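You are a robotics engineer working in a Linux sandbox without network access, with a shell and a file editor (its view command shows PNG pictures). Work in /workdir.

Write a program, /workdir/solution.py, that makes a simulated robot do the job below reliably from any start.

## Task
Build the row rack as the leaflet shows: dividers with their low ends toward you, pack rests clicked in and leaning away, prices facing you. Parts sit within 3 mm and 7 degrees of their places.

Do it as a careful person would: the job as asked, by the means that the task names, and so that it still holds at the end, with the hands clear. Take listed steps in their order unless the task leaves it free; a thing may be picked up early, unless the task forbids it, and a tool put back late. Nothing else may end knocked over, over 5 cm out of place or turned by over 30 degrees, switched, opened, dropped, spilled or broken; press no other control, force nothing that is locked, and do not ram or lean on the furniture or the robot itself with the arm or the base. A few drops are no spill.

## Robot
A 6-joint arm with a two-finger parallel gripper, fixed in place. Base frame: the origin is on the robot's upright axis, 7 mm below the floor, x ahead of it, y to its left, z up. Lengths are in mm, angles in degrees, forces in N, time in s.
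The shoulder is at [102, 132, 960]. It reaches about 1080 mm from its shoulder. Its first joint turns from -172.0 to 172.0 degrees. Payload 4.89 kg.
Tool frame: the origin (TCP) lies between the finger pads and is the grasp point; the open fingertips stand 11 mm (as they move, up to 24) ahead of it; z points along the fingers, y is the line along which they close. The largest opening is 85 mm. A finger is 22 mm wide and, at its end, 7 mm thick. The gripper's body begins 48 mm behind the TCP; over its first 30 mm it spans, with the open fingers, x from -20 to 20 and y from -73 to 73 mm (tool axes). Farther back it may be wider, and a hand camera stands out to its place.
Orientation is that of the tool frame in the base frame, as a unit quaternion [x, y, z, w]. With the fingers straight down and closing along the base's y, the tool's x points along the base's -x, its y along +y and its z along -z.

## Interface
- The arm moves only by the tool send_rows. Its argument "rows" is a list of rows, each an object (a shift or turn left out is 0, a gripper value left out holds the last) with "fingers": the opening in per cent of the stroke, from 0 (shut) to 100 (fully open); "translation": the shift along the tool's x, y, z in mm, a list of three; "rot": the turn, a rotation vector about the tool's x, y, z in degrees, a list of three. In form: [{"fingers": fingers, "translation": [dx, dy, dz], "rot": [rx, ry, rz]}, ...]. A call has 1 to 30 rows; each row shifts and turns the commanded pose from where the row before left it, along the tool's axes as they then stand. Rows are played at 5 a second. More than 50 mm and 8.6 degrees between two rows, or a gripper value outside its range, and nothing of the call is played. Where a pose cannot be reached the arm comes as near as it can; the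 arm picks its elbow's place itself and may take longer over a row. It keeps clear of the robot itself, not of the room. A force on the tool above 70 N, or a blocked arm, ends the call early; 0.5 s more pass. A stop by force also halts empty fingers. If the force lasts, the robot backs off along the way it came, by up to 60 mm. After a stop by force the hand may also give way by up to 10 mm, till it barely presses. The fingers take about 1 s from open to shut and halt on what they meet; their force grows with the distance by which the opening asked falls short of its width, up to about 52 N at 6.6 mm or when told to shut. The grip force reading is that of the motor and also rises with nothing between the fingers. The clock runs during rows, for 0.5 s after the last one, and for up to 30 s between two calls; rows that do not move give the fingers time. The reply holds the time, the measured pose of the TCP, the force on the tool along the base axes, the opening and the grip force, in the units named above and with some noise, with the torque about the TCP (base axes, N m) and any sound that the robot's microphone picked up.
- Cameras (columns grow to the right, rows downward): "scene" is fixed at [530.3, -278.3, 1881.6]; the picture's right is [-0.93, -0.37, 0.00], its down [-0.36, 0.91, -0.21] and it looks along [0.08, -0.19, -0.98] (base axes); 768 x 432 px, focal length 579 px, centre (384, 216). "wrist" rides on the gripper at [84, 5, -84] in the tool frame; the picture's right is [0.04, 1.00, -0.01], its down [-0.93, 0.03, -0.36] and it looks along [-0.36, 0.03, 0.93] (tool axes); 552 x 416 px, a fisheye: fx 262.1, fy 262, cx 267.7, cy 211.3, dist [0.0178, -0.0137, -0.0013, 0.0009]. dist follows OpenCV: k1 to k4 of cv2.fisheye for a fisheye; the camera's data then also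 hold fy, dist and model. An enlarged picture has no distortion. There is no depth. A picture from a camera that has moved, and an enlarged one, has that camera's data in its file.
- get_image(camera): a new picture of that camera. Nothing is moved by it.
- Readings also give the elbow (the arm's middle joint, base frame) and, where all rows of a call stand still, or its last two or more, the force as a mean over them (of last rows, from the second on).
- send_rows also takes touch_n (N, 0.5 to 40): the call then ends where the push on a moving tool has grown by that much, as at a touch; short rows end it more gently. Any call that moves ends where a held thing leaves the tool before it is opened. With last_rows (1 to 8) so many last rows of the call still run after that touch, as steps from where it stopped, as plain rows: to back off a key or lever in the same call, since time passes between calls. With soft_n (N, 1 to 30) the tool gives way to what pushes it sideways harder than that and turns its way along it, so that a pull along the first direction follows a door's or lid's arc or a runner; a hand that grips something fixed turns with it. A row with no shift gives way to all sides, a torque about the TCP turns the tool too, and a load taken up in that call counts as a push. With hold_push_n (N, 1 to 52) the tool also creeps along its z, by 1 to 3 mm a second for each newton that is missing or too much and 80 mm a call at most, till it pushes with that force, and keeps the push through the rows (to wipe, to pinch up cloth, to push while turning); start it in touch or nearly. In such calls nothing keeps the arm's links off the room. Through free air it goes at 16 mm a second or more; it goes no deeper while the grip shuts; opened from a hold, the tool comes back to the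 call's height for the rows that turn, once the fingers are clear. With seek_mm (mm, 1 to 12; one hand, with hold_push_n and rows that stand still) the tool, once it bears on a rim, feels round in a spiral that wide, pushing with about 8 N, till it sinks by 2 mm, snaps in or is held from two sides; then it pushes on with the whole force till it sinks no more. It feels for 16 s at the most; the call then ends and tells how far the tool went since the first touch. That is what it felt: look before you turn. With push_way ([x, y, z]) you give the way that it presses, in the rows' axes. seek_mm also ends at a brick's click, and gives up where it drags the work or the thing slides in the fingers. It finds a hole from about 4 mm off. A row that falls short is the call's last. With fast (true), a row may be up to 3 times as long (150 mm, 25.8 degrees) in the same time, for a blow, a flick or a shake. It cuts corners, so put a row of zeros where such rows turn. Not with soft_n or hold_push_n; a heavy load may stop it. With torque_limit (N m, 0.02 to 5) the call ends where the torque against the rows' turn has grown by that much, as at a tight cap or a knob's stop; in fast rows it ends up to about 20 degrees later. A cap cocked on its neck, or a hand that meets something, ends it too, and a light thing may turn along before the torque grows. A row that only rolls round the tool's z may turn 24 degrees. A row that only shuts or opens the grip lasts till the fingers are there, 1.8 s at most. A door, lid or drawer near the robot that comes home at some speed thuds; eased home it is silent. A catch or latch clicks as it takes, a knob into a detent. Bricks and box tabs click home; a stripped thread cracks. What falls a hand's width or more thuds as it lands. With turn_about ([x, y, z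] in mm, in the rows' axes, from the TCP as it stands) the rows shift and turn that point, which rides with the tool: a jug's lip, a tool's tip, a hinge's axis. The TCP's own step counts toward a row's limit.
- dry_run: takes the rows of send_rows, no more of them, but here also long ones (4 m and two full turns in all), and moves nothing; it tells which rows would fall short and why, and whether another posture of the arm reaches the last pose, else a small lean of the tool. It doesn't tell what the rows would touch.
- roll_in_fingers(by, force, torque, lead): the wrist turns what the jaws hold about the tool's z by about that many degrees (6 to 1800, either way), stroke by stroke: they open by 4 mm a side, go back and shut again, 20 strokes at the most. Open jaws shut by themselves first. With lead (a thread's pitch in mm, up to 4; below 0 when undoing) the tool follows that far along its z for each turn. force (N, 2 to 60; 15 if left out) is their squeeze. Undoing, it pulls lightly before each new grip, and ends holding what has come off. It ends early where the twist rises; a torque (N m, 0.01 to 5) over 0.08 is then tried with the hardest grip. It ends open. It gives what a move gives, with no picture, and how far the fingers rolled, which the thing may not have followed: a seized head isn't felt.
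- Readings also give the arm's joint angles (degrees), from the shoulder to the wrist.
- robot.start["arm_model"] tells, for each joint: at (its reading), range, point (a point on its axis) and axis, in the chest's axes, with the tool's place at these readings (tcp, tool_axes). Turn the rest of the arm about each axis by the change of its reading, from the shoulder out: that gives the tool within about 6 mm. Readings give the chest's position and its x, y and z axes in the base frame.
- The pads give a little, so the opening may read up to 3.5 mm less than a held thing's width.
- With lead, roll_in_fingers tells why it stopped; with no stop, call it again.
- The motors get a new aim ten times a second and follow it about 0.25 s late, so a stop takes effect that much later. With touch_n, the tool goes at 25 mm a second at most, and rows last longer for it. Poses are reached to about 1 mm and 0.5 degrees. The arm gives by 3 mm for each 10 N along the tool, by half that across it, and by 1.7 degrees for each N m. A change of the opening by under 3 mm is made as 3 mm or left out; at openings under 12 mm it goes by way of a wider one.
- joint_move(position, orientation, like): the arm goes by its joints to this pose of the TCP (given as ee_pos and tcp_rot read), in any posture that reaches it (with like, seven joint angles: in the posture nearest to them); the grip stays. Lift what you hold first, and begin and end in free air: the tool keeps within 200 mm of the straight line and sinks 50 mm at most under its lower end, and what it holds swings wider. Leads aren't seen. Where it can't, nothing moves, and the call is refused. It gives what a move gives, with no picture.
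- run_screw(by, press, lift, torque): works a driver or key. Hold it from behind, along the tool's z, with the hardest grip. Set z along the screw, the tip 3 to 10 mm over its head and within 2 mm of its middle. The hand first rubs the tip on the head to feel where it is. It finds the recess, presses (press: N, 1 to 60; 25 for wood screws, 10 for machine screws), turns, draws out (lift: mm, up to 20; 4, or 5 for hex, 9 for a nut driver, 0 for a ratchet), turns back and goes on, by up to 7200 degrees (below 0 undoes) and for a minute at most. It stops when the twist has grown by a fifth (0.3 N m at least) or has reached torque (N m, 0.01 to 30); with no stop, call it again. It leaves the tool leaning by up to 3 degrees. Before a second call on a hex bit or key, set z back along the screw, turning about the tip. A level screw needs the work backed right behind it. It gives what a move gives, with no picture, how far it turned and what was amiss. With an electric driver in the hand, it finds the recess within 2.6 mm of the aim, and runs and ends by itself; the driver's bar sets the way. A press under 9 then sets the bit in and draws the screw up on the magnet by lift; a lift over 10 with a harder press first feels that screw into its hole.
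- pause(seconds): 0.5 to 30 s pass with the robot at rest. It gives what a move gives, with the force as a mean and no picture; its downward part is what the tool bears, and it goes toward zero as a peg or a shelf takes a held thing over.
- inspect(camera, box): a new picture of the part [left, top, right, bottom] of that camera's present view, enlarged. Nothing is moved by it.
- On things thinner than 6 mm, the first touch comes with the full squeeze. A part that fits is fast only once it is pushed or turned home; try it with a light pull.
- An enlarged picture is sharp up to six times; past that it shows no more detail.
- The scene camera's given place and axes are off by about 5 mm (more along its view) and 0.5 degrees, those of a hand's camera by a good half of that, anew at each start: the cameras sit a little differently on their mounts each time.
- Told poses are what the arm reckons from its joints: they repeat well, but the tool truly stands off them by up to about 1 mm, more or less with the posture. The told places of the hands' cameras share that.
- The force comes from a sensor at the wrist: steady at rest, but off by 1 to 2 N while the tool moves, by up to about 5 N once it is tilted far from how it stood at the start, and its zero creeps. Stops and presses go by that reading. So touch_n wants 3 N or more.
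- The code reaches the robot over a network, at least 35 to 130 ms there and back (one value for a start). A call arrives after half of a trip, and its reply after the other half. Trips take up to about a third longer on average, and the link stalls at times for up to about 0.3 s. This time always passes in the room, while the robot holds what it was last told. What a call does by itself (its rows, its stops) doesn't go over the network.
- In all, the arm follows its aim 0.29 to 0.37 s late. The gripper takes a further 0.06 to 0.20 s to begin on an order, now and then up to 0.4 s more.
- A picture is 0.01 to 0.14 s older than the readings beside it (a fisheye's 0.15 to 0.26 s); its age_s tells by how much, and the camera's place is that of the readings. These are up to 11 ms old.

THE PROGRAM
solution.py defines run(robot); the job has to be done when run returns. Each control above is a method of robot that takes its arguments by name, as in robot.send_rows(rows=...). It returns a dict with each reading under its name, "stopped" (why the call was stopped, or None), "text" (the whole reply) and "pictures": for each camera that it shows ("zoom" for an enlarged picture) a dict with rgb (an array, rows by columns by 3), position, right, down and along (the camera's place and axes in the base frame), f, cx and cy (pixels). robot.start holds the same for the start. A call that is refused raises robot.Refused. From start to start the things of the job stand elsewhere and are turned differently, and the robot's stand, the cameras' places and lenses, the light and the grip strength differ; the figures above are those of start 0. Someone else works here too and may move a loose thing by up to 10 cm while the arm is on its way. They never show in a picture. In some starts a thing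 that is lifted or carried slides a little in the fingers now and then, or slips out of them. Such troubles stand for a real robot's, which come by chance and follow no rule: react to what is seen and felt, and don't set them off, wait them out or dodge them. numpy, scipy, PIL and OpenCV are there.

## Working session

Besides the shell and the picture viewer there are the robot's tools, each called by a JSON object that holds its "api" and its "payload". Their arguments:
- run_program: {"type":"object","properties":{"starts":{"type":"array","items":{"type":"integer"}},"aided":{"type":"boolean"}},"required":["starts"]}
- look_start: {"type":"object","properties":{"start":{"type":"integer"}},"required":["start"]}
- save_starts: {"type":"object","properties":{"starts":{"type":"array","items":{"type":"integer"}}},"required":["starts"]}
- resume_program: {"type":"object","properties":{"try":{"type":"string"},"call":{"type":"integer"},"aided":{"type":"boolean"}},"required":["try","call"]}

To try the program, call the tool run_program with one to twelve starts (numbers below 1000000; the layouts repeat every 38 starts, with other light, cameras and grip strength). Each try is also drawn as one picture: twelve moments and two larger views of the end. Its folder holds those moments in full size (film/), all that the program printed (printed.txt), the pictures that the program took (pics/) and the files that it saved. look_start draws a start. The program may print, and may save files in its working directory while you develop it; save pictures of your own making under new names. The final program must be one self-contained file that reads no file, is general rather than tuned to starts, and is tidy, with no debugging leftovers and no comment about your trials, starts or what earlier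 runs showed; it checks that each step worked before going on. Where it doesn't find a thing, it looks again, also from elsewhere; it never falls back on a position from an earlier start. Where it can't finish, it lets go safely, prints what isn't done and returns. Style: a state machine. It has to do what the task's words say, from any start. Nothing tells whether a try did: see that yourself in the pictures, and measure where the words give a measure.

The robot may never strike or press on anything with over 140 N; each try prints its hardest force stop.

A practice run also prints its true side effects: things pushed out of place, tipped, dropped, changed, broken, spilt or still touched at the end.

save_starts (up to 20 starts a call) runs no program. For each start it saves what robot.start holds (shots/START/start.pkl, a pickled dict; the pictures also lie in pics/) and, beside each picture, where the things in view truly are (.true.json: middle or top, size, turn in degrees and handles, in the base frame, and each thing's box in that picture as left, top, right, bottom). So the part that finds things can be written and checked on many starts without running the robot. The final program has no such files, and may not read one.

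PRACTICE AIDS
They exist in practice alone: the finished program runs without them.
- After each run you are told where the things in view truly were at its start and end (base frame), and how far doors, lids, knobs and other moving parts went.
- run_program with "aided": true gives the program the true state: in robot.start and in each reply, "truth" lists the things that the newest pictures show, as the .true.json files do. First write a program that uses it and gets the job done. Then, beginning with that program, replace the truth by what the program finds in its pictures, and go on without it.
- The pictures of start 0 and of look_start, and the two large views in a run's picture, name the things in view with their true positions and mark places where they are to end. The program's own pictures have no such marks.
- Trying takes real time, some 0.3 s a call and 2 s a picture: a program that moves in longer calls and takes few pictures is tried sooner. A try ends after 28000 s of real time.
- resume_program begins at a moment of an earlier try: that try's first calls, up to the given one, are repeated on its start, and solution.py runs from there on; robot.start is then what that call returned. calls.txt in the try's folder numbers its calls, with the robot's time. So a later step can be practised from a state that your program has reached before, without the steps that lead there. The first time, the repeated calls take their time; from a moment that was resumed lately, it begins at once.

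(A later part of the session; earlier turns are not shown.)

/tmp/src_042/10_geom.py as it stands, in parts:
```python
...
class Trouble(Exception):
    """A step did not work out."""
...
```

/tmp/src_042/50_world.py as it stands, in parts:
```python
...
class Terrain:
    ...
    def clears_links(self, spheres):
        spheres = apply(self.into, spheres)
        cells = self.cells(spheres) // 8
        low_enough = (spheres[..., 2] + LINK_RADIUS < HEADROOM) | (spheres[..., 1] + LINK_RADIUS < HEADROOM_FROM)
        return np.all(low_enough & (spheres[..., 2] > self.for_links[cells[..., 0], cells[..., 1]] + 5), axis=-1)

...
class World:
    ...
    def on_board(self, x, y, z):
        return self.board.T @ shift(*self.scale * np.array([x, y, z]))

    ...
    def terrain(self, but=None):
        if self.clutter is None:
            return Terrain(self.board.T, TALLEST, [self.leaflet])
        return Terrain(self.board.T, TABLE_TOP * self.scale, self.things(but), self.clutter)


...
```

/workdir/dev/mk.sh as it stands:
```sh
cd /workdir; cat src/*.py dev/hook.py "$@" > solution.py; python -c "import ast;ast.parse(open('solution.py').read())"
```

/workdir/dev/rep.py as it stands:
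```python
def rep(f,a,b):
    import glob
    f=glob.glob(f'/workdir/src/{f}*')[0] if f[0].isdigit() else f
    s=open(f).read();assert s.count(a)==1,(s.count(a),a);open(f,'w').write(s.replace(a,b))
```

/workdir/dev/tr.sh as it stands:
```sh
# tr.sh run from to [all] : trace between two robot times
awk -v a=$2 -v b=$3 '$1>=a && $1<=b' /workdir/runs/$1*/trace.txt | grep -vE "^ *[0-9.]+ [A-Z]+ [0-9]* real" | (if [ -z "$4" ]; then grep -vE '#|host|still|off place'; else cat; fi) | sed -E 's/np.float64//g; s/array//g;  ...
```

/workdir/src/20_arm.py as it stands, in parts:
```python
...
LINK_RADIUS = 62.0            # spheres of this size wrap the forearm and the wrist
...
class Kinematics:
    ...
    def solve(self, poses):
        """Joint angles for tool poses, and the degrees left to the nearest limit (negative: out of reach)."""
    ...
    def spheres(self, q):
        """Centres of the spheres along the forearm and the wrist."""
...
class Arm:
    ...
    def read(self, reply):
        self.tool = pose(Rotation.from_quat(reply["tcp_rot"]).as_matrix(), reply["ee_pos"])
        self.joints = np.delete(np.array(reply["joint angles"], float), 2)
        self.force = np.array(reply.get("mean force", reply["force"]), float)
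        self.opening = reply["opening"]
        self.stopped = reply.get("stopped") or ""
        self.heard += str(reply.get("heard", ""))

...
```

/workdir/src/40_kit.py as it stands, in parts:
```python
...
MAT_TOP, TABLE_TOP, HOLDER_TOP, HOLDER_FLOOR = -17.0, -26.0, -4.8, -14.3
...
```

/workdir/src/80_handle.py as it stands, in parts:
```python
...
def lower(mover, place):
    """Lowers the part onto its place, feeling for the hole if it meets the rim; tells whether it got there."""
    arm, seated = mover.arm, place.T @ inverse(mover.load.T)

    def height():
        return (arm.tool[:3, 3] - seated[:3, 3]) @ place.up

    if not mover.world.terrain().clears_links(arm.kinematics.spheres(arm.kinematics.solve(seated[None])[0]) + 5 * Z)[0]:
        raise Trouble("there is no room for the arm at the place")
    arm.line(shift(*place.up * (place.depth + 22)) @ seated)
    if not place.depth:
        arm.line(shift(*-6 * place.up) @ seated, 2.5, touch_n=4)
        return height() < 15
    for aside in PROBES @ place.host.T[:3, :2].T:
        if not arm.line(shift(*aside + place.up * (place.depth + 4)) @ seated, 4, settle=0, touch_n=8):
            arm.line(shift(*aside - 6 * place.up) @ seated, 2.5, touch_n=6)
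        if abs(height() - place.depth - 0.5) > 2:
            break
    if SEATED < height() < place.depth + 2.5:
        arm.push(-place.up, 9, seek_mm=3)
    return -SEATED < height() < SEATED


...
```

View /tmp/m.png

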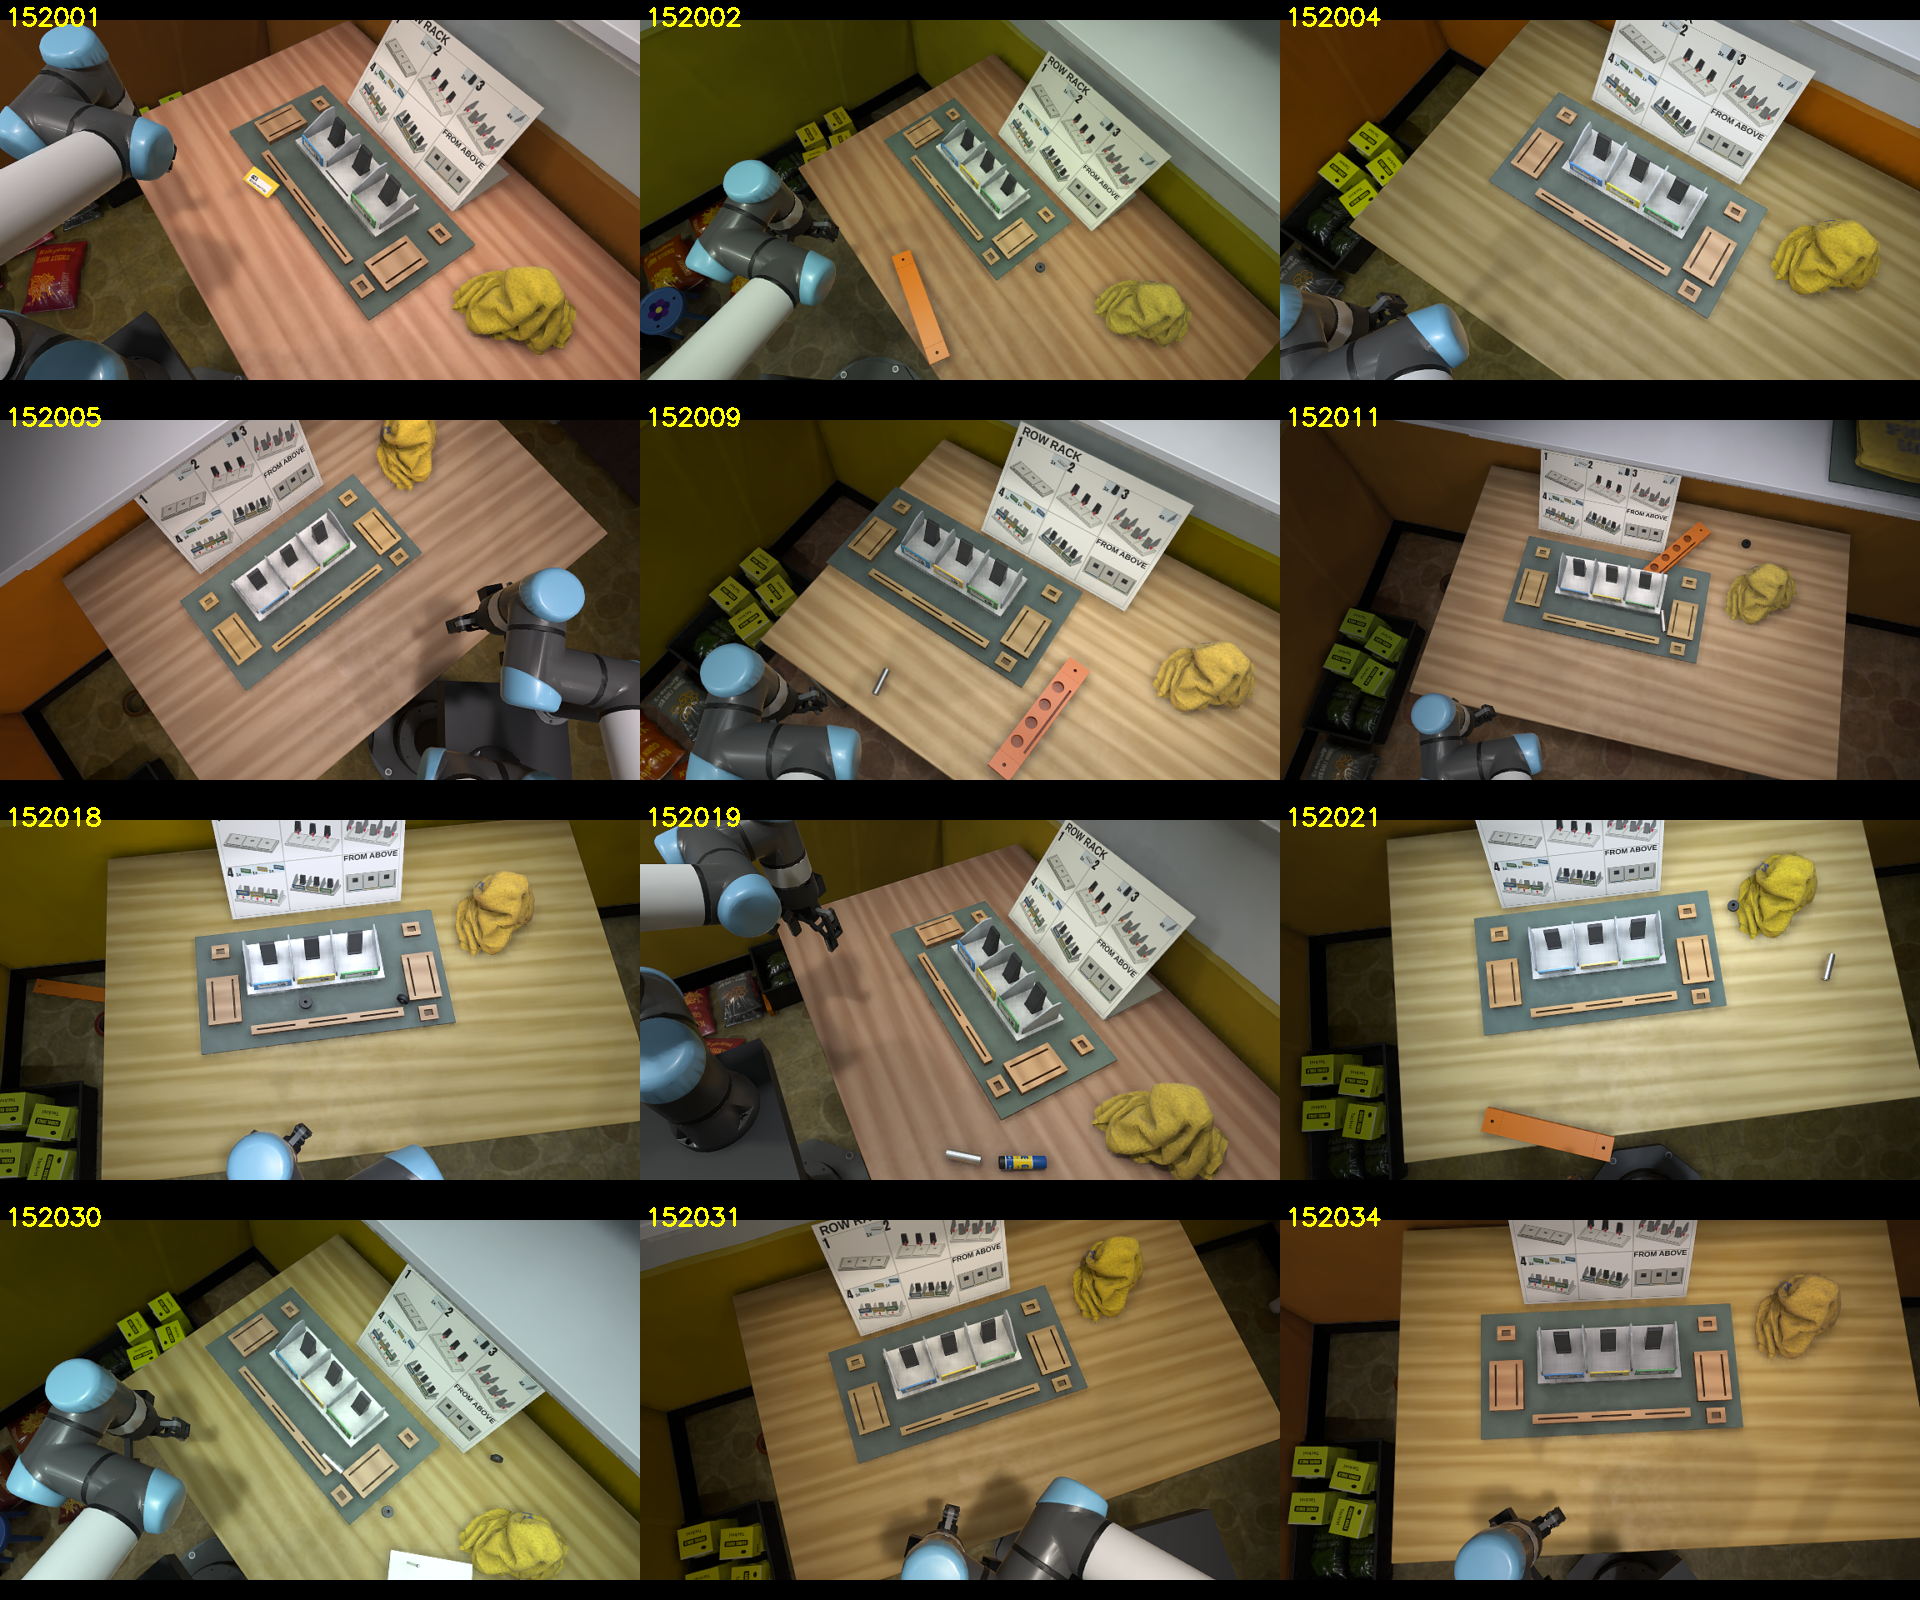

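```bash
cd /workdir && grep -B6 -A6 "no room" /tmp/smoke/trace.txt | cut -c1-140 | grep -v "#"; python - <<'E'
exec(open('dev/rep.py').read())
rep('80','''    if not mover.world.terrain().clears_links(arm.kinematics.spheres(arm.kinematics.solve(seated[None])[0]) + 5 * Z)[0]:
        raise Trouble("there is no room for the arm at the place")
''','''    links = arm.kinematics.spheres(arm.kinematics.solve(seated[None])[0])
    if links[..., 2].min() - LINK_RADIUS < mover.world.on_board(0, 0, TABLE_TOP)[2, 3]:
        raise Trouble("as the part sits in the fingers, the wrist would meet the table")
''')
E
sh dev/mk.sh && python dev/smoke.py 030_start38027:187 | uniq -c; python - <<'E'
import cv2,glob
cv2.imwrite('/tmp/m.png',cv2.hconcat([cv2.imread(sorted(glob.glob('/workdir/runs/042_start152018/film/*'))[i]) for i in (0,-1)]))
E
```

```text
  31.5 TAKE 7 real 15
  40.7   took [-0.   0.  -5.2  0.   0.   0. ]
  40.7 PUT 7 real 15
  49.3 !! PUT: there is no room for the arm at the place
  49.3 RETHINK 7 real 15
  54.2 PUT 7 real 19
  65.2   lower True [ 0. -0. -0.  0. -0.  0.]
      1 The rack is built.
```

View /tmp/m.png

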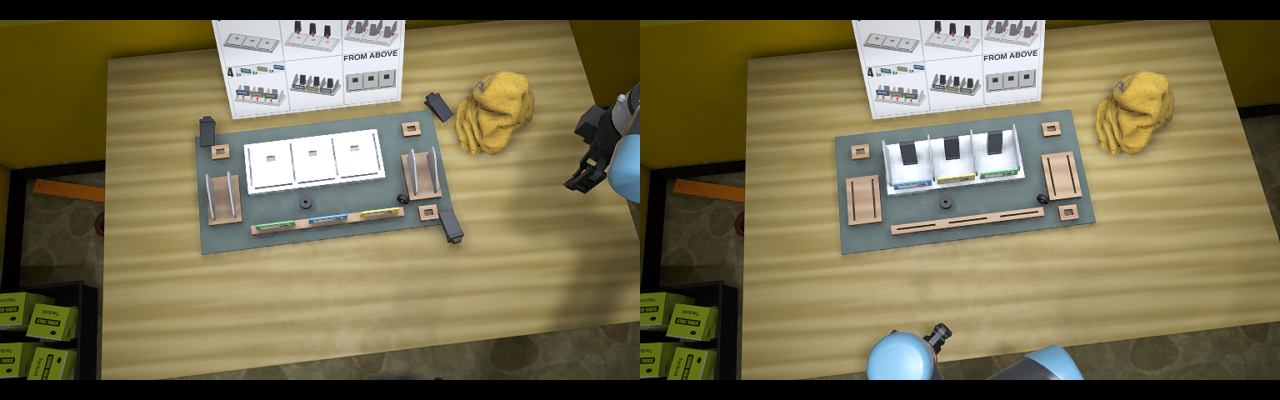

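{"api": "run_program", "payload": {"starts": [152001,152034,152008,152036,152012,152026,152029,152003,152015,152016,152028,152035]}}

```text
start 152001: the program ran to its end; ended at 1157 s after 749 calls; force stops 0; side effects: none; picture: runs/043_start152001/film.png
truly, at the start (base frame, mm): row divider middle [682.0, 379.0, 792.0], turned -7.0 degrees; row divider middle [676.0, 331.0, 792.0], turned 173.0 degrees; row divider middle [624.0, -95.0, 792.0], turned 173.0 degrees; row divider middle [618.0, -143.0, 792.0], turned 173.0 degrees; price fence middle [553.0, 7.0, 778.0], turned 83.0 degrees; price fence middle [557.0, 252.0, 775.0], turned 98.0 degrees; price fence middle [568.0, 128.0, 778.0], turned 83.0 degrees; pack rest middle [894.0, 386.0, 751.0], turned 176.0 degrees; pack rest middle [800.0, -166.0, 758.0], turned 120.0 degrees; pack rest middle [476.0, -143.0, 756.0], turned 44.0 degrees; row rack parts board middle [679.0, 114.0, 757.0], turned -97.0 degrees; row rack base middle [713.0, 110.0, 762.0], turned -97.0 degrees; row rack leaflet middle [942.0, 82.0, 877.0], turned -97.0 degrees
truly, at the end (base frame, mm): row divider middle [733.0, 262.0, 796.0], turned -7.0 degrees; row divider middle [721.0, 158.0, 796.0], turned -7.0 degrees; row divider middle [696.0, -46.0, 796.0], turned -7.0 degrees; row divider middle [708.0, 57.0, 796.0], turned -7.0 degrees; price fence middle [670.0, 218.0, 782.0], turned -97.0 degrees; price fence middle [658.0, 115.0, 782.0], turned -97.0 degrees; price fence middle [646.0, 13.0, 782.0], turned -97.0 degrees; pack rest middle [742.0, 209.0, 801.0], turned -97.0 degrees; pack rest middle [717.0, 4.0, 801.0], turned -97.0 degrees; pack rest middle [730.0, 106.0, 801.0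], turned -97.0 degrees
PUT: the part slipped out of the fingers
PUT: the part slipped out of the fingers
The rack is built.

start 152034: the program ran to its end; ended at 1102 s after 754 calls; force stops 0; side effects: none; picture: runs/043_start152034/film.png
truly, at the start (base frame, mm): row divider middle [713.0, -128.0, 793.0], turned 144.0 degrees; row divider middle [685.0, -167.0, 793.0], turned -36.0 degrees; row divider middle [436.0, -514.0, 793.0], turned -35.0 degrees; row divider middle [407.0, -554.0, 793.0], turned 144.0 degrees; price fence middle [493.0, -293.0, 779.0], turned 54.0 degrees; price fence middle [564.0, -194.0, 779.0], turned -126.0 degrees; price fence middle [422.0, -391.0, 779.0], turned -126.0 degrees; pack rest middle [813.0, -278.0, 759.0], turned -120.0 degrees; pack rest middle [476.0, -637.0, 761.0], turned 45.0 degrees; pack rest middle [273.0, -421.0, 752.0], turned -65.0 degrees
truly, at the end (base frame, mm): row divider middle [705.0, -254.0, 797.0], turned -36.0 degrees; row divider middle [644.0, -339.0, 797.0], turned -36.0 degrees; row divider middle [525.0, -504.0, 797.0], turned -36.0 degrees; row divider middle [584.0, -423.0, 797.0], turned -36.0 degrees; price fence middle [629.0, -264.0, 783.0], turned -126.0 degrees; price fence middle [568.0, -347.0, 783.0], turned -126.0 degrees; price fence middle [510.0, -431.0, 783.0], turned -126.0 degrees; pack rest middle [687.0, -305.0, 801.0], turned -126.0 degrees; pack rest middle [567.0, -473.0, 801.0], turned -126.0 degrees; pack rest middle [627.0, -389.0, 801.0], turned -126.0 degrees; row rack parts board middle [584.0, -358.0, 757.0], turned -126.0 degrees
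PUT: the pack rest did not go in
PUT: as the part sits in the fingers, the wrist would meet the table
PUT: as the part sits in the fingers, the wrist would meet the table
PUT: the fence did not go in
The rack is built.

start 152008: the program ran to its end; ended at 1081 s after 697 calls; force stops 0; side effects: none; picture: runs/043_start152008/film.png
truly, at the start (base frame, mm): row divider middle [642.0, 459.0, 783.0], turned 2.0 degrees; row divider middle [643.0, 411.0, 783.0], turned -178.0 degrees; row divider middle [655.0, -6.0, 783.0], turned -178.0 degrees; row divider middle [656.0, -53.0, 783.0], turned -178.0 degrees; price fence middle [569.0, 201.0, 769.0], turned 92.0 degrees; price fence middle [557.0, 77.0, 766.0], turned 94.0 degrees; price fence middle [548.0, 311.0, 766.0], turned 92.0 degrees; pack rest middle [699.0, 524.0, 748.0], turned 125.0 degrees; pack rest middle [753.0, -102.0, 748.0], turned -88.0 degrees; pack rest middle [525.0, -90.0, 747.0], turned -161.0 degrees; row rack parts board middle [678.0, 204.0, 748.0], turned -88.0 degrees; row rack base middle [711.0, 205.0, 753.0], turned -88.0 degrees; stand pillar middle [571.0, -244.0, 745.0], turned -176.0 degrees; row rack leaflet middle [941.0, 243.0, 862.0], turned -89.0 degrees
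truly, at the end (base frame, mm): row divider middle [710.0, 352.0, 787.0], turned 1.0 degrees; row divider middle [711.0, 255.0, 787.0], turned 1.0 degrees; row divider middle [715.0, 52.0, 787.0], turned 1.0 degrees; row divider middle [713.0, 151.0, 787.0], turned 1.0 degrees; price fence middle [656.0, 303.0, 773.0], turned -89.0 degrees; price fence middle [657.0, 203.0, 773.0], turned -89.0 degrees; price fence middle [659.0, 102.0, 773.0], turned -89.0 degrees; pack rest middle [726.0, 304.0, 791.0], turned -89.0 degrees; pack rest middle [728.0, 203.0, 791.0], turned -89.0 degrees; pack rest middle [729.0, 103.0, 791.0], turned -89.0 degrees
PUT: the part slipped out of the fingers
The rack is built.

start 152036: the program ran to its end; ended at 1008 s after 682 calls; force stops 0; side effects: none; picture: runs/043_start152036/film.png
truly, at the start (base frame, mm): row divider middle [818.0, -242.0, 783.0], turned -51.0 degrees; row divider middle [781.0, -271.0, 783.0], turned 129.0 degrees; row divider middle [463.0, -533.0, 783.0], turned 129.0 degrees; row divider middle [427.0, -563.0, 783.0], turned 129.0 degrees; price fence middle [572.0, -341.0, 770.0], turned 39.0 degrees; price fence middle [662.0, -266.0, 770.0], turned 39.0 degrees; price fence middle [481.0, -415.0, 770.0], turned 39.0 degrees; pack rest middle [941.0, -374.0, 749.0], turned 27.0 degrees; pack rest middle [523.0, -708.0, 751.0], turned 44.0 degrees; pack rest middle [304.0, -476.0, 748.0], turned 23.0 degrees
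truly, at the end (base frame, mm): row divider middle [777.0, -359.0, 787.0], turned -51.0 degrees; row divider middle [702.0, -421.0, 787.0], turned -51.0 degrees; row divider middle [549.0, -546.0, 787.0], turned -51.0 degrees; row divider middle [625.0, -484.0, 787.0], turned -51.0 degrees; price fence middle [705.0, -348.0, 773.0], turned -141.0 degrees; price fence middle [628.0, -410.0, 773.0], turned -141.0 degrees; price fence middle [552.0, -474.0, 773.0], turned -141.0 degrees; pack rest middle [749.0, -401.0, 791.0], turned -141.0 degrees; pack rest middle [596.0, -527.0, 791.0], turned -141.0 degrees; pack rest middle [673.0, -464.0, 791.0], turned -141.0 degrees
The rack is built.

start 152012: the program ran to its end; ended at 1156 s after 699 calls; force stops 0; side effects: none; picture: runs/043_start152012/film.png
truly, at the start (base frame, mm): row divider middle [812.0, -167.0, 786.0], turned 146.0 degrees; row divider middle [784.0, -208.0, 786.0], turned 146.0 degrees; row divider middle [541.0, -567.0, 786.0], turned 146.0 degrees; row divider middle [513.0, -608.0, 786.0], turned 146.0 degrees; price fence middle [593.0, -341.0, 772.0], turned 56.0 degrees; price fence middle [524.0, -443.0, 772.0], turned 56.0 degrees; price fence middle [662.0, -239.0, 772.0], turned 56.0 degrees; pack rest middle [981.0, -203.0, 749.0], turned 34.0 degrees; pack rest middle [644.0, -725.0, 753.0], turned -59.0 degrees; pack rest middle [402.0, -616.0, 745.0], turned -142.0 degrees
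truly, at the end (base frame, mm): row divider middle [808.0, -294.0, 790.0], turned -34.0 degrees; row divider middle [689.0, -471.0, 790.0], turned -34.0 degrees; row divider middle [631.0, -556.0, 790.0], turned -34.0 degrees; row divider middle [747.0, -384.0, 790.0], turned -34.0 degrees; price fence middle [730.0, -307.0, 776.0], turned -124.0 degrees; price fence middle [671.0, -394.0, 776.0], turned -124.0 degrees; price fence middle [613.0, -480.0, 776.0], turned -124.0 degrees; pack rest middle [673.0, -521.0, 795.0], turned -124.0 degrees; pack rest middle [732.0, -435.0, 795.0], turned -124.0 degrees; pack rest middle [791.0, -348.0, 795.0], turned -124.0 degrees; row rack parts board middle [687.0, -404.0, 750.0], turned -124.0 degrees
The rack is built.

start 152026: the program ran to its end; ended at 1100 s after 725 calls; force stops 0; side effects: none; picture: runs/043_start152026/film.png
truly, at the start (base frame, mm): row divider middle [838.0, -198.0, 793.0], turned 143.0 degrees; row divider middle [810.0, -236.0, 793.0], turned 143.0 degrees; row divider middle [560.0, -572.0, 793.0], turned 143.0 degrees; row divider middle [531.0, -610.0, 793.0], turned 143.0 degrees; price fence middle [620.0, -356.0, 779.0], turned 53.0 degrees; price fence middle [534.0, -448.0, 776.0], turned 52.0 degrees; price fence middle [704.0, -267.0, 776.0], turned 51.0 degrees; pack rest middle [1016.0, -266.0, 758.0], turned 85.0 degrees; pack rest middle [639.0, -712.0, 761.0], turned 65.0 degrees; pack rest middle [384.0, -568.0, 753.0], turned 43.0 degrees
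truly, at the end (base frame, mm): row divider middle [829.0, -320.0, 796.0], turned -37.0 degrees; row divider middle [768.0, -403.0, 797.0], turned -36.0 degrees; row divider middle [647.0, -565.0, 797.0], turned -36.0 degrees; row divider middle [706.0, -485.0, 796.0], turned -37.0 degrees; price fence middle [753.0, -329.0, 783.0], turned -127.0 degrees; price fence middle [693.0, -410.0, 783.0], turned -127.0 degrees; price fence middle [632.0, -491.0, 783.0], turned -127.0 degrees; pack rest middle [749.0, -452.0, 801.0], turned -126.0 degrees; pack rest middle [689.0, -533.0, 801.0], turned -127.0 degrees; pack rest middle [810.0, -371.0, 801.0], turned -127.0 degrees
The rack is built.

start 152029: the program ran to its end; ended at 954 s after 647 calls; force stops 0; side effects: none; picture: runs/043_start152029/film.png
truly, at the start (base frame, mm): row divider middle [712.0, -122.0, 781.0], turned -34.0 degrees; row divider middle [686.0, -162.0, 781.0], turned 146.0 degrees; row divider middle [453.0, -507.0, 781.0], turned 146.0 degrees; row divider middle [426.0, -546.0, 781.0], turned 146.0 degrees; price fence middle [479.0, -288.0, 765.0], turned 46.0 degrees; price fence middle [436.0, -387.0, 767.0], turned 56.0 degrees; price fence middle [569.0, -191.0, 767.0], turned 56.0 degrees; pack rest middle [851.0, -168.0, 748.0], turned -32.0 degrees; pack rest middle [699.0, -415.0, 750.0], turned 147.0 degrees; pack rest middle [308.0, -497.0, 746.0], turned 153.0 degrees; row rack parts board middle [593.0, -350.0, 747.0], turned -124.0 degrees; row rack base middle [620.0, -369.0, 751.0], turned -124.0 degrees
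truly, at the end (base frame, mm): row divider middle [706.0, -244.0, 785.0], turned -34.0 degrees; row divider middle [593.0, -411.0, 785.0], turned -34.0 degrees; row divider middle [538.0, -494.0, 785.0], turned -34.0 degrees; row divider middle [650.0, -328.0, 785.0], turned -34.0 degrees; price fence middle [633.0, -256.0, 771.0], turned -124.0 degrees; price fence middle [576.0, -339.0, 771.0], turned -124.0 degrees; price fence middle [520.0, -421.0, 771.0], turned -124.0 degrees; pack rest middle [578.0, -461.0, 789.0], turned -124.0 degrees; pack rest middle [690.0, -294.0, 789.0], turned -124.0 degrees; pack rest middle [634.0, -378.0, 789.0], turned -122.0 degrees
The rack is built.

start 152003: the program ran to its end; ended at 1094 s after 693 calls; force stops 0; side effects: none; picture: runs/043_start152003/film.png
truly, at the start (base frame, mm): row divider middle [820.0, -192.0, 782.0], turned 130.0 degrees; row divider middle [783.0, -225.0, 782.0], turned 130.0 degrees; row divider middle [449.0, -509.0, 782.0], turned 130.0 degrees; row divider middle [412.0, -541.0, 782.0], turned 130.0 degrees; price fence middle [561.0, -302.0, 768.0], turned 40.0 degrees; price fence middle [466.0, -383.0, 768.0], turned 40.0 degrees; price fence middle [656.0, -221.0, 768.0], turned 40.0 degrees; pack rest middle [938.0, -242.0, 746.0], turned 107.0 degrees; pack rest middle [502.0, -668.0, 749.0], turned -102.0 degrees; pack rest middle [376.0, -594.0, 740.0], turned 45.0 degrees; yellow t-shirt middle [366.0, -769.0, 770.0], its own corners (two of the hem, then the upper outer ends) [[319.0, -699.0, 735.0], [391.0, -757.0, 735.0], [299.0, -848.0, 734.0], [385.0, -677.0, 735.0]], the middle of its top edge [370.0, -881.0, 740.0], 17% lying open
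truly, at the end (base frame, mm): row divider middle [783.0, -315.0, 786.0], turned -50.0 degrees; row divider middle [701.0, -385.0, 786.0], turned -50.0 degrees; row divider middle [541.0, -522.0, 786.0], turned -50.0 degrees; row divider middle [620.0, -453.0, 786.0], turned -49.0 degrees; price fence middle [703.0, -307.0, 772.0], turned -140.0 degrees; price fence middle [624.0, -375.0, 772.0], turned -140.0 degrees; price fence middle [542.0, -443.0, 772.0], turned -140.0 degrees; pack rest middle [751.0, -362.0, 791.0], turned -139.0 degrees; pack rest middle [591.0, -499.0, 791.0], turned -139.0 degrees; pack rest middle [671.0, -431.0, 791.0], turned -139.0 degrees
The rack is built.

start 152015: the program ran to its end; ended at 1997 s after 1168 calls; force stops 0; side effects: none; picture: runs/043_start152015/film.png
truly, at the start (base frame, mm): row divider middle [502.0, 608.0, 780.0], turned -168.0 degrees; row divider middle [511.0, 561.0, 780.0], turned -168.0 degrees; row divider middle [597.0, 143.0, 780.0], turned -168.0 degrees; row divider middle [607.0, 95.0, 780.0], turned -168.0 degrees; price fence middle [449.0, 454.0, 766.0], turned -78.0 degrees; price fence middle [498.0, 216.0, 766.0], turned 102.0 degrees; price fence middle [473.0, 335.0, 766.0], turned -78.0 degrees; pack rest middle [614.0, 677.0, 745.0], turned 23.0 degrees; pack rest middle [685.0, 141.0, 748.0], turned 9.0 degrees; pack rest middle [491.0, 7.0, 744.0], turned -5.0 degrees
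truly, at the end (base frame, mm): row divider middle [588.0, 516.0, 784.0], turned 12.0 degrees; row divider middle [609.0, 415.0, 784.0], turned 11.0 degrees; row divider middle [650.0, 213.0, 784.0], turned 12.0 degrees; row divider middle [629.0, 314.0, 784.0], turned 11.0 degrees; price fence middle [544.0, 454.0, 770.0], turned -79.0 degrees; price fence middle [564.0, 353.0, 770.0], turned -79.0 degrees; price fence middle [584.0, 252.0, 770.0], turned -79.0 degrees; pack rest middle [614.0, 468.0, 788.0], turned -79.0 degrees; pack rest middle [655.0, 267.0, 788.0], turned -79.0 degrees; pack rest middle [635.0, 368.0, 788.0], turned -79.0 degrees
The rack is built.

start 152016: the program ran to its end; ended at 1222 s after 754 calls; force stops 0; side effects: none; picture: runs/043_start152016/film.png
truly, at the start (base frame, mm): row divider middle [816.0, -244.0, 791.0], turned 138.0 degrees; row divider middle [785.0, -279.0, 791.0], turned 138.0 degrees; row divider middle [507.0, -585.0, 791.0], turned 138.0 degrees; row divider middle [476.0, -620.0, 791.0], turned 138.0 degrees; price fence middle [675.0, -302.0, 774.0], turned -134.0 degrees; price fence middle [580.0, -352.0, 774.0], turned 33.0 degrees; price fence middle [508.0, -465.0, 777.0], turned 48.0 degrees; pack rest middle [957.0, -296.0, 755.0], turned -125.0 degrees; pack rest middle [535.0, -732.0, 757.0], turned -165.0 degrees; pack rest middle [369.0, -592.0, 756.0], turned 75.0 degrees
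truly, at the end (base frame, mm): row divider middle [793.0, -367.0, 794.0], turned -43.0 degrees; row divider middle [728.0, -436.0, 794.0], turned -43.0 degrees; row divider middle [660.0, -510.0, 794.0], turned -43.0 degrees; row divider middle [592.0, -582.0, 794.0], turned -43.0 degrees; price fence middle [721.0, -364.0, 781.0], turned -133.0 degrees; price fence middle [653.0, -437.0, 781.0], turned -133.0 degrees; price fence middle [586.0, -510.0, 781.0], turned -133.0 degrees; pack rest middle [636.0, -558.0, 799.0], turned -133.0 degrees; pack rest middle [772.0, -412.0, 799.0], turned -132.0 degrees; pack rest middle [704.0, -485.0, 799.0], turned -133.0 degrees
PUT: the pack rest did not go in
PUT: the part slipped out of the fingers
PUT: the divider did not go in
The rack is built.

start 152028: the program ran to its end; ended at 881 s after 578 calls; force stops 0; side effects: rr divider1 is still touched; picture: runs/043_start152028/film.png
truly, at the start (base frame, mm): row divider middle [516.0, 570.0, 777.0], turned -168.0 degrees; row divider middle [535.0, 509.0, 774.0], turned -167.0 degrees; row divider middle [608.0, 116.0, 777.0], turned -168.0 degrees; row divider middle [618.0, 70.0, 777.0], turned -168.0 degrees; price fence middle [488.0, 304.0, 763.0], turned 102.0 degrees; price fence middle [464.0, 420.0, 763.0], turned -78.0 degrees; price fence middle [528.0, 174.0, 760.0], turned -80.0 degrees; pack rest middle [607.0, 666.0, 737.0], turned -95.0 degrees; pack rest middle [693.0, 84.0, 745.0], turned -179.0 degrees; pack rest middle [479.0, 78.0, 741.0], turned 11.0 degrees; row rack base middle [627.0, 332.0, 747.0], turned -78.0 degrees; row rack parts board middle [594.0, 325.0, 742.0], turned -78.0 degrees; row rack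 leaflet middle [856.0, 373.0, 869.0], turned -78.0 degrees
truly, at the end (base frame, mm): row divider middle [619.0, 380.0, 781.0], turned 12.0 degrees; row divider middle [713.0, 241.0, 987.0], turned -139.0 degrees; row divider middle [608.0, 116.0, 777.0], turned -168.0 degrees; row divider middle [618.0, 70.0, 777.0], turned -168.0 degrees; price fence middle [488.0, 304.0, 763.0], turned 102.0 degrees; price fence middle [464.0, 420.0, 763.0], turned -78.0 degrees; price fence middle [528.0, 174.0, 760.0], turned -80.0 degrees; pack rest middle [665.0, 236.0, 785.0], turned -78.0 degrees; pack rest middle [623.0, 432.0, 785.0], turned -78.0 degrees; pack rest middle [644.0, 334.0, 785.0], turned -78.0 degrees; row rack leaflet middle [856.0, 373.0, 869.0], turned -78.0 degrees; row rack base middle [626.0, 330.0, 747.0], turned -78.0 degrees; row rack parts board middle [594.0, 325.0, 742.0], turned -78.0 degrees; yellow t-shirt middle [797.0, -95.0, 767.0], its own corners (two of the hem, then the upper outer ends) [[713.0, -102.0, 732.0], [798.0, -66.0, 732.0], [833.0, -191.0, 731.0], [725.0, -33.0, 731.0]], the middle of its top edge [897.0, -145.0, 737.0], 17% lying open
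PUT: the divider did not go in
PUT: the divider did not go in
PUT: the divider did not go in
RETHINK: there is no clear way for the arm
WITHDRAW: there is no clear way for the arm
RETHINK: there is no clear way for the arm
WITHDRAW: there is no clear way for the arm
ASIDE: there is no clear way for the arm
WITHDRAW: there is no clear way for the arm
ASIDE: there is no clear way for the arm
WITHDRAW: there is no clear way for the arm
Not fitted: divider, divider, divider, fence, fence, fence
FINISH: there is no clear way for the arm

start 152035: the program ran to its end; ended at 1367 s after 818 calls; force stops 0; side effects: none; picture: runs/043_start152035/film.png
truly, at the start (base frame, mm): row divider middle [693.0, 374.0, 786.0], turned -180.0 degrees; row divider middle [693.0, 327.0, 786.0], turned -180.0 degrees; row divider middle [694.0, -83.0, 786.0], turned -180.0 degrees; row divider middle [694.0, -129.0, 786.0], turned -180.0 degrees; price fence middle [614.0, 122.0, 772.0], turned 90.0 degrees; price fence middle [614.0, 239.0, 772.0], turned -90.0 degrees; price fence middle [614.0, 6.0, 772.0], turned -90.0 degrees; pack rest middle [797.0, 421.0, 752.0], turned -172.0 degrees; pack rest middle [845.0, -179.0, 751.0], turned -1.0 degrees; pack rest middle [650.0, -198.0, 746.0], turned 88.0 degrees
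truly, at the end (base frame, mm): row divider middle [757.0, 269.0, 789.0], turned 0.0 degrees; row divider middle [758.0, 170.0, 789.0], turned 0.0 degrees; row divider middle [758.0, -26.0, 789.0], turned 0.0 degrees; row divider middle [758.0, 73.0, 789.0], turned 0.0 degrees; price fence middle [704.0, 220.0, 776.0], turned -90.0 degrees; price fence middle [704.0, 122.0, 776.0], turned -90.0 degrees; price fence middle [704.0, 24.0, 776.0], turned -90.0 degrees; pack rest middle [773.0, 24.0, 794.0], turned -90.0 degrees; pack rest middle [773.0, 122.0, 794.0], turned -90.0 degrees; pack rest middle [772.0, 221.0, 794.0], turned -90.0 degrees; glue shelf middle [389.0, -184.0, 750.0], turned -46.0 degrees; row rack parts board middle [721.0, 122.0, 752.0], turned -90.0 degrees
The rack is built.
```

```bash
cd /workdir; sh dev/tr.sh 043_start152028 560 900 | cut -c1-130 | tail -52; sh dev/tr.sh 043_start152028 740 900 a | grep "#" | cut -c1-120 | tail -32
```

```text
 564.6 took [-0.7 0. -1.5 0. 0. 0. ]
 571.4 load 0.91 115 in tool [-0.7 -0.1 -1.4 0. -1.5 -0. ]
 576.7 lower True [-0.5 0.6 1.5 -0.1 0.1 -0.2]
 584.0 click True
 596.2 match 0.90 [116, 117, 118] [-100.3 18.9 -10. -0.1 -0.1 -0.4] 
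 606.9 match 0.95 [119, 120, 121] [-255.6 -60.7 -13.1 -0.1 0.1 -90.1] 
 606.9 plan 0 grip 14 w 4 cost 0 tilt 0 -> home [-150. 3. -10.] tilt 0 3.4s
 619.0 took [ 0. 0. -0.7 0. -0. 0. ]
 662.4 lower False [-6.6 -0.7 8. 0.5 1.3 -1.3]
 664.5 !! PUT: the divider did not go in
 669.6 load 0.90 124 in tool [-3.2 0.1 -0.6 -0.1 -3.9 -0. ]
 669.6 load 0.57 124 in tool [ -3.2 -0. -0.8 -6.3 -0. 179.9]
 669.6 load 0.52 124 in tool [-12.2 -0. -53.7 175.6 -0. -39.6]
 669.6 load 0.93 125 in tool [-4.3 -0.2 -0.2 -0. -3.9 -0.2]
 682.0 lower True [-1. 0.2 1.3 -0.1 0.1 -0.1]
 693.7 match 0.93 [127, 128, 129] [-49. 1.6 -9.9 0.2 0.2 90.6] 
 705.8 match 0.49 [130, 131, 132] [-170.5 -56. -8.6 -24.7 -14.5 91.1] 
 732.1 match 0.85 [133, 136, 139] [-159.8 -55.9 -15.1 48.7 -49.3 -80.1] 
 732.1 match 0.60 [133, 136, 139] [-215.8 -48.5 5.5 -71.3 97.2 -74.9] 
 732.1 match 0.19 [133, 136, 139] [ -31.2 43.1 2.5 -2. -117.1 123.6] 
 732.1 match 0.53 [133, 136, 139] [-158.6 -60.3 -2.8 62.6 -62.7 -74. ] 
 732.1 match 0.59 [133, 136, 139] [-215.9 -61.3 -2.7 -43.5 91.4 -74. ] 
 732.1 match 0.62 [133, 136, 139] [-53.9 1.9 1.3 -61.3 -69.7 68.9] 
 732.1 match 0.44 [133, 136, 139] [-47.6 40.4 15.8 73.9 -77. -61.3] 
 732.1 match 0.01 [133, 136, 139] [-64.1 -4.8 0.4 68.2 73.5 71.6] 
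 732.1 match 0.85 [133, 136, 139] [-159.7 -55.9 -15.1 48.6 -49.4 -80. ] 
 732.1 match 0.61 [133, 136, 139] [-53.4 -8. 3.9 -69.5 70.1 -68.5] 
 732.1 match 0.40 [133, 136, 139] [-167.3 -32.8 -41.1 33.3 -22.4 -103.2] 
 769.0 match 0.92 [142, 143, 144] [-159.9 -55.6 -15.4 49.5 -49.6 -79.9] 
 769.0 drag (5, ([-186.8, -61.3, 30.4]), ([-201.8, -61.3, 27.3]), (6.0)) 8.2s
 796.3 match 0.93 [145, 146, 147] [-169.6 -55.5 2.6 70.5 -69.7 -68.7] 
 796.3 plan 4 grip 438 w 70 cost 80 tilt 24 -> stop [-208. -68. 33.] tilt 66 2.3s
 811.8 took [ 0.9 0. -0.9 0. -0.4 0. ]
 836.9 lower False [15.8 1.2 -0.3 -0.2 0. -0.2]
 838.9 !! PUT: the divider did not go in
 844.0 load 0.84 150 in tool [ 0.5 -0. 0. -0.2 1.7 -0. ]
 844.0 load 0.55 150 in tool [ 0.5 0. -0.3 0. -178.6 -0. ]
 844.0 load 0.71 150 in tool [ 12.3 -53. 5.3 159.4 45.2 69. ]
 844.0 load 0.48 151 in tool [ 1.2 0.1 -0.9 -0.3 1.7 0.1]
 855.6 lower False [14.8 0.1 -0.2 0.3 -0.1 0.2]
 857.5 !! PUT: the divider did not go in
 861.6 !! RETHINK: there is no clear way for the arm
 865.1 !! WITHDRAW: there is no clear way for the arm
 865.1 !! RETHINK: there is no clear way for the arm
 869.1 !! WITHDRAW: there is no clear way for the arm
 869.1 !! ASIDE: there is no clear way for the arm
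 874.8 !! WITHDRAW: there is no clear way for the arm
 874.8 !! ASIDE: there is no clear way for the arm
 880.6 !! WITHDRAW: there is no clear way for the arm
 880.6 !! Not fitted: divider, divider, divider, fence, fence, fence
 880.6 !! FINISH: there is no clear way for the arm
 880.6 peak MB 299 cpu 244.914451506
 783.3 #527 18 {'touch_n': 4} F [-0.2 -0.5 1. ] o 16.4 st 13: the force on the tool c 
 786.8 #528 14 {'hold_push_n': 7} F [-0.3 -1.9 6.3] o 16.4 
 808.5 #542 14 {'touch_n': 6} [ 0.3 -0.2 -5.6] F [ 0.1 -0.7 4.6] o 85.2 
 810.0 #543 1 [-2. -0.5 -1.2] F [-2.7 1.2 11. ] o 71.3 
 811.8 #544 4 {'touch_n': 15} [ 0.4 0. 10.2] F [-0.1 -0.4 -0.2] o 71.3 
 825.3 #549 3 [ 0.2 -0.4 34.5] F [-1.6 -0.2 1.6] o 71.3 
 827.0 #550 5 {'touch_n': 8} [ 0.5 -0.1 16. ] F [-1.9 -0.7 1.8] o 71.3 
 828.2 #551 11 {'touch_n': 6} [ 0.5 -0.1 14.6] F [-0.7 0.1 1.5] o 71.3 st 4: the force on the tool ch 
 829.1 #552 1 {'touch_n': 8} [ 0.5 -0.3 14.6] F [ 1.4 -0.3 -3. ] o 71.3 
 830.4 #553 11 {'touch_n': 6} [ 0.4 -0.5 14.3] F [0. 0.2 1.7] o 71.3 st 4: the force on the tool ch 
 831.3 #554 1 {'touch_n': 8} [ 0.1 0.3 14.6] F [ 0.8 -0.1 -2.6] o 71.3 
 832.6 #555 11 {'touch_n': 6} [-0.2 0.2 14.3] F [-0.5 0. 1. ] o 71.3 st 4: the force on the tool ch 
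 833.5 #556 1 {'touch_n': 8} [ 1.2 -0.3 14.6] F [ 0.5 0.5 -4.1] o 71.3 
 834.8 #557 11 {'touch_n': 6} [ 0.9 -0.5 14.2] F [-1.1 -0.1 0.3] o 71.3 st 4: the force on the tool ch 
 835.7 #558 1 {'touch_n': 8} [-1.3 0.3 16.5] F [-1.5 -0.8 1.2] o 71.3 
 836.9 #559 11 {'touch_n': 6} [-1.3 0.4 15.9] F [-1.6 -0.9 2.1] o 71.3 st 3: the force on the tool ch 
 838.9 #560 6 [-1.3 0.1 55.7] F [-1.6 -0.4 1.3] o 71.3 
 852.6 #568 3 [ 0.2 0.1 34.8] F [-1.3 -0.4 1.4] o 71.3 
 854.4 #569 5 {'touch_n': 8} [ 0.1 0.2 16.5] F [-2. -0.8 1.6] o 71.3 
 855.6 #570 11 {'touch_n': 6} [-0.1 0. 14.7] F [-1.4 -0.8 2.2] o 71.3 st 4: the force on the tool ch 
 857.5 #571 6 [ 0.2 0.4 54.4] F [-1.8 -0.6 1.2] o 71.3 
 865.1 #575 6 {'touch_n': 8} F [-0.7 0.6 -0.5] o 71.3 st 4: the arm was blocked (for 
 869.1 #576 6 {'touch_n': 8} F [-0.5 0.3 0.2] o 71.3 st 2: the arm was blocked (for 
 874.8 #577 6 {'touch_n': 8} F [-0.6 0.3 -0.4] o 71.3 st 2: the arm was blocked (for 
 880.6 #578 6 {'touch_n': 8} F [-0.4 0.5 0. ] o 71.3 st 2: the arm was blocked (for 
```

```bash
cd /workdir && sh dev/tr.sh 043_start152015 150 2000 | cut -c1-110 | grep -E "plan|drag|!!|price"
```

```text
 197.7 plan 9 grip 37 w 34 cost 22 tilt 60 -> home [-103. 19. -10.] tilt 37 1.0s
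 267.0 plan 36 grip 224 w 34 cost 28 tilt 8 -> stop [ 88. -244. -6.] tilt 8 2.8s
 307.4 plan 10 grip 35 w 34 cost 19 tilt 64 -> stop [ 0. 19. -10.] tilt 45 1.0s
 352.3 plan 17 grip 636 w 34 cost 0 tilt 0 -> home [103. 19. -10.] tilt 0 1.1s
 418.4 plan 1 grip 18 w 34 cost 1 tilt 8 -> stop [ 88. -244. -6.] tilt 0 8.9s
 463.3 plan 10 grip 35 w 34 cost 19 tilt 64 -> stop [ 0. 19. -10.] tilt 45 1.5s
 508.1 plan 0 grip 637 w 34 cost 0 tilt 0 -> home [ 0. 19. -10.] tilt 0 1.1s
 569.8 plan 0 grip 14 w 4 cost 0 tilt 0 -> home [-154. 3. -10.] tilt 0 3.3s
 628.7 plan 0 grip 14 w 4 cost 0 tilt 1 -> home [-51. 3. -10.] tilt 0 1.1s
 684.7 plan 6 grip 171 w 4 cost 3 tilt 32 -> home [154. 3. -10.] tilt 32 1.5s
 746.2 plan 0 grip 15 w 4 cost 0 tilt 1 -> home [ 51. 3. -10.] tilt 0 1.5s
 807.3 price True
 807.3 plan 0 grip 12 w 4 cost 0 tilt 1 -> home [-103. -53. -10.] tilt 0 0.9s
 841.8 price True
 852.4 price True
 852.4 plan 0 grip 12 w 4 cost 0 tilt 1 -> home [ 0. -53. -10.] tilt 0 0.9s
 897.2 price True
 908.1 price True
 908.1 plan 0 grip 12 w 4 cost 0 tilt 1 -> home [103. -53. -10.] tilt 0 1.0s
 954.7 price True
 954.7 plan 0 grip 12 w 4 cost 0 tilt 1 -> home [103. -53. -10.] tilt 0 1.3s
1002.2 price True
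1002.2 plan 0 grip 12 w 4 cost 0 tilt 1 -> home [103. -53. -10.] tilt 0 1.5s
1059.2 price True
1059.2 plan 0 grip 12 w 4 cost 0 tilt 0 -> home [103. -53. -10.] tilt 0 0.7s
1105.6 price True
1105.6 plan 0 grip 12 w 4 cost 0 tilt 1 -> home [103. -53. -10.] tilt 0 0.7s
1153.1 price True
1153.1 plan 0 grip 12 w 4 cost 0 tilt 1 -> home [103. -53. -10.] tilt 0 0.7s
1199.2 price True
1199.2 plan 0 grip 12 w 4 cost 0 tilt 1 -> home [103. -53. -10.] tilt 0 1.7s
1252.9 price True
1252.9 plan 0 grip 12 w 4 cost 0 tilt 1 -> home [103. -53. -10.] tilt 0 1.2s
1307.7 price True
1307.7 plan 0 grip 12 w 4 cost 0 tilt 1 -> home [103. -53. -10.] tilt 0 0.7s
1354.7 price True
1354.7 plan 0 grip 12 w 4 cost 0 tilt 0 -> home [103. -53. -10.] tilt 0 0.7s
1401.7 price True
1401.7 plan 0 grip 12 w 4 cost 0 tilt 1 -> home [103. -53. -10.] tilt 0 0.7s
1448.6 price True
1448.6 plan 0 grip 12 w 4 cost 0 tilt 1 -> home [103. -53. -10.] tilt 0 0.7s
1496.0 price True
1496.0 plan 0 grip 12 w 4 cost 0 tilt 2 -> home [103. -53. -10.] tilt 0 0.6s
1556.0 price True
1556.0 plan 0 grip 12 w 4 cost 0 tilt 1 -> home [103. -53. -10.] tilt 0 0.6s
1617.2 price True
1617.2 plan 0 grip 12 w 4 cost 0 tilt 1 -> home [103. -53. -10.] tilt 0 0.7s
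1664.7 price True
1664.7 plan 0 grip 12 w 4 cost 0 tilt 0 -> home [103. -53. -10.] tilt 0 0.7s
1711.7 price True
1711.7 plan 0 grip 12 w 4 cost 0 tilt 1 -> home [103. -53. -10.] tilt 0 0.7s
1764.4 price True
1764.4 plan 0 grip 12 w 4 cost 0 tilt 1 -> home [103. -53. -10.] tilt 0 0.6s
1814.3 price True
1814.3 plan 0 grip 12 w 4 cost 0 tilt 1 -> home [103. -53. -10.] tilt 0 0.7s
1861.8 price True
1861.8 plan 0 grip 12 w 4 cost 0 tilt 1 -> home [103. -53. -10.] tilt 0 0.7s
1916.7 price True
1916.7 plan 0 grip 12 w 4 cost 0 tilt 0 -> home [103. -53. -10.] tilt 0 0.7s
1969.7 price True
1980.9 !! The rack is built.
```

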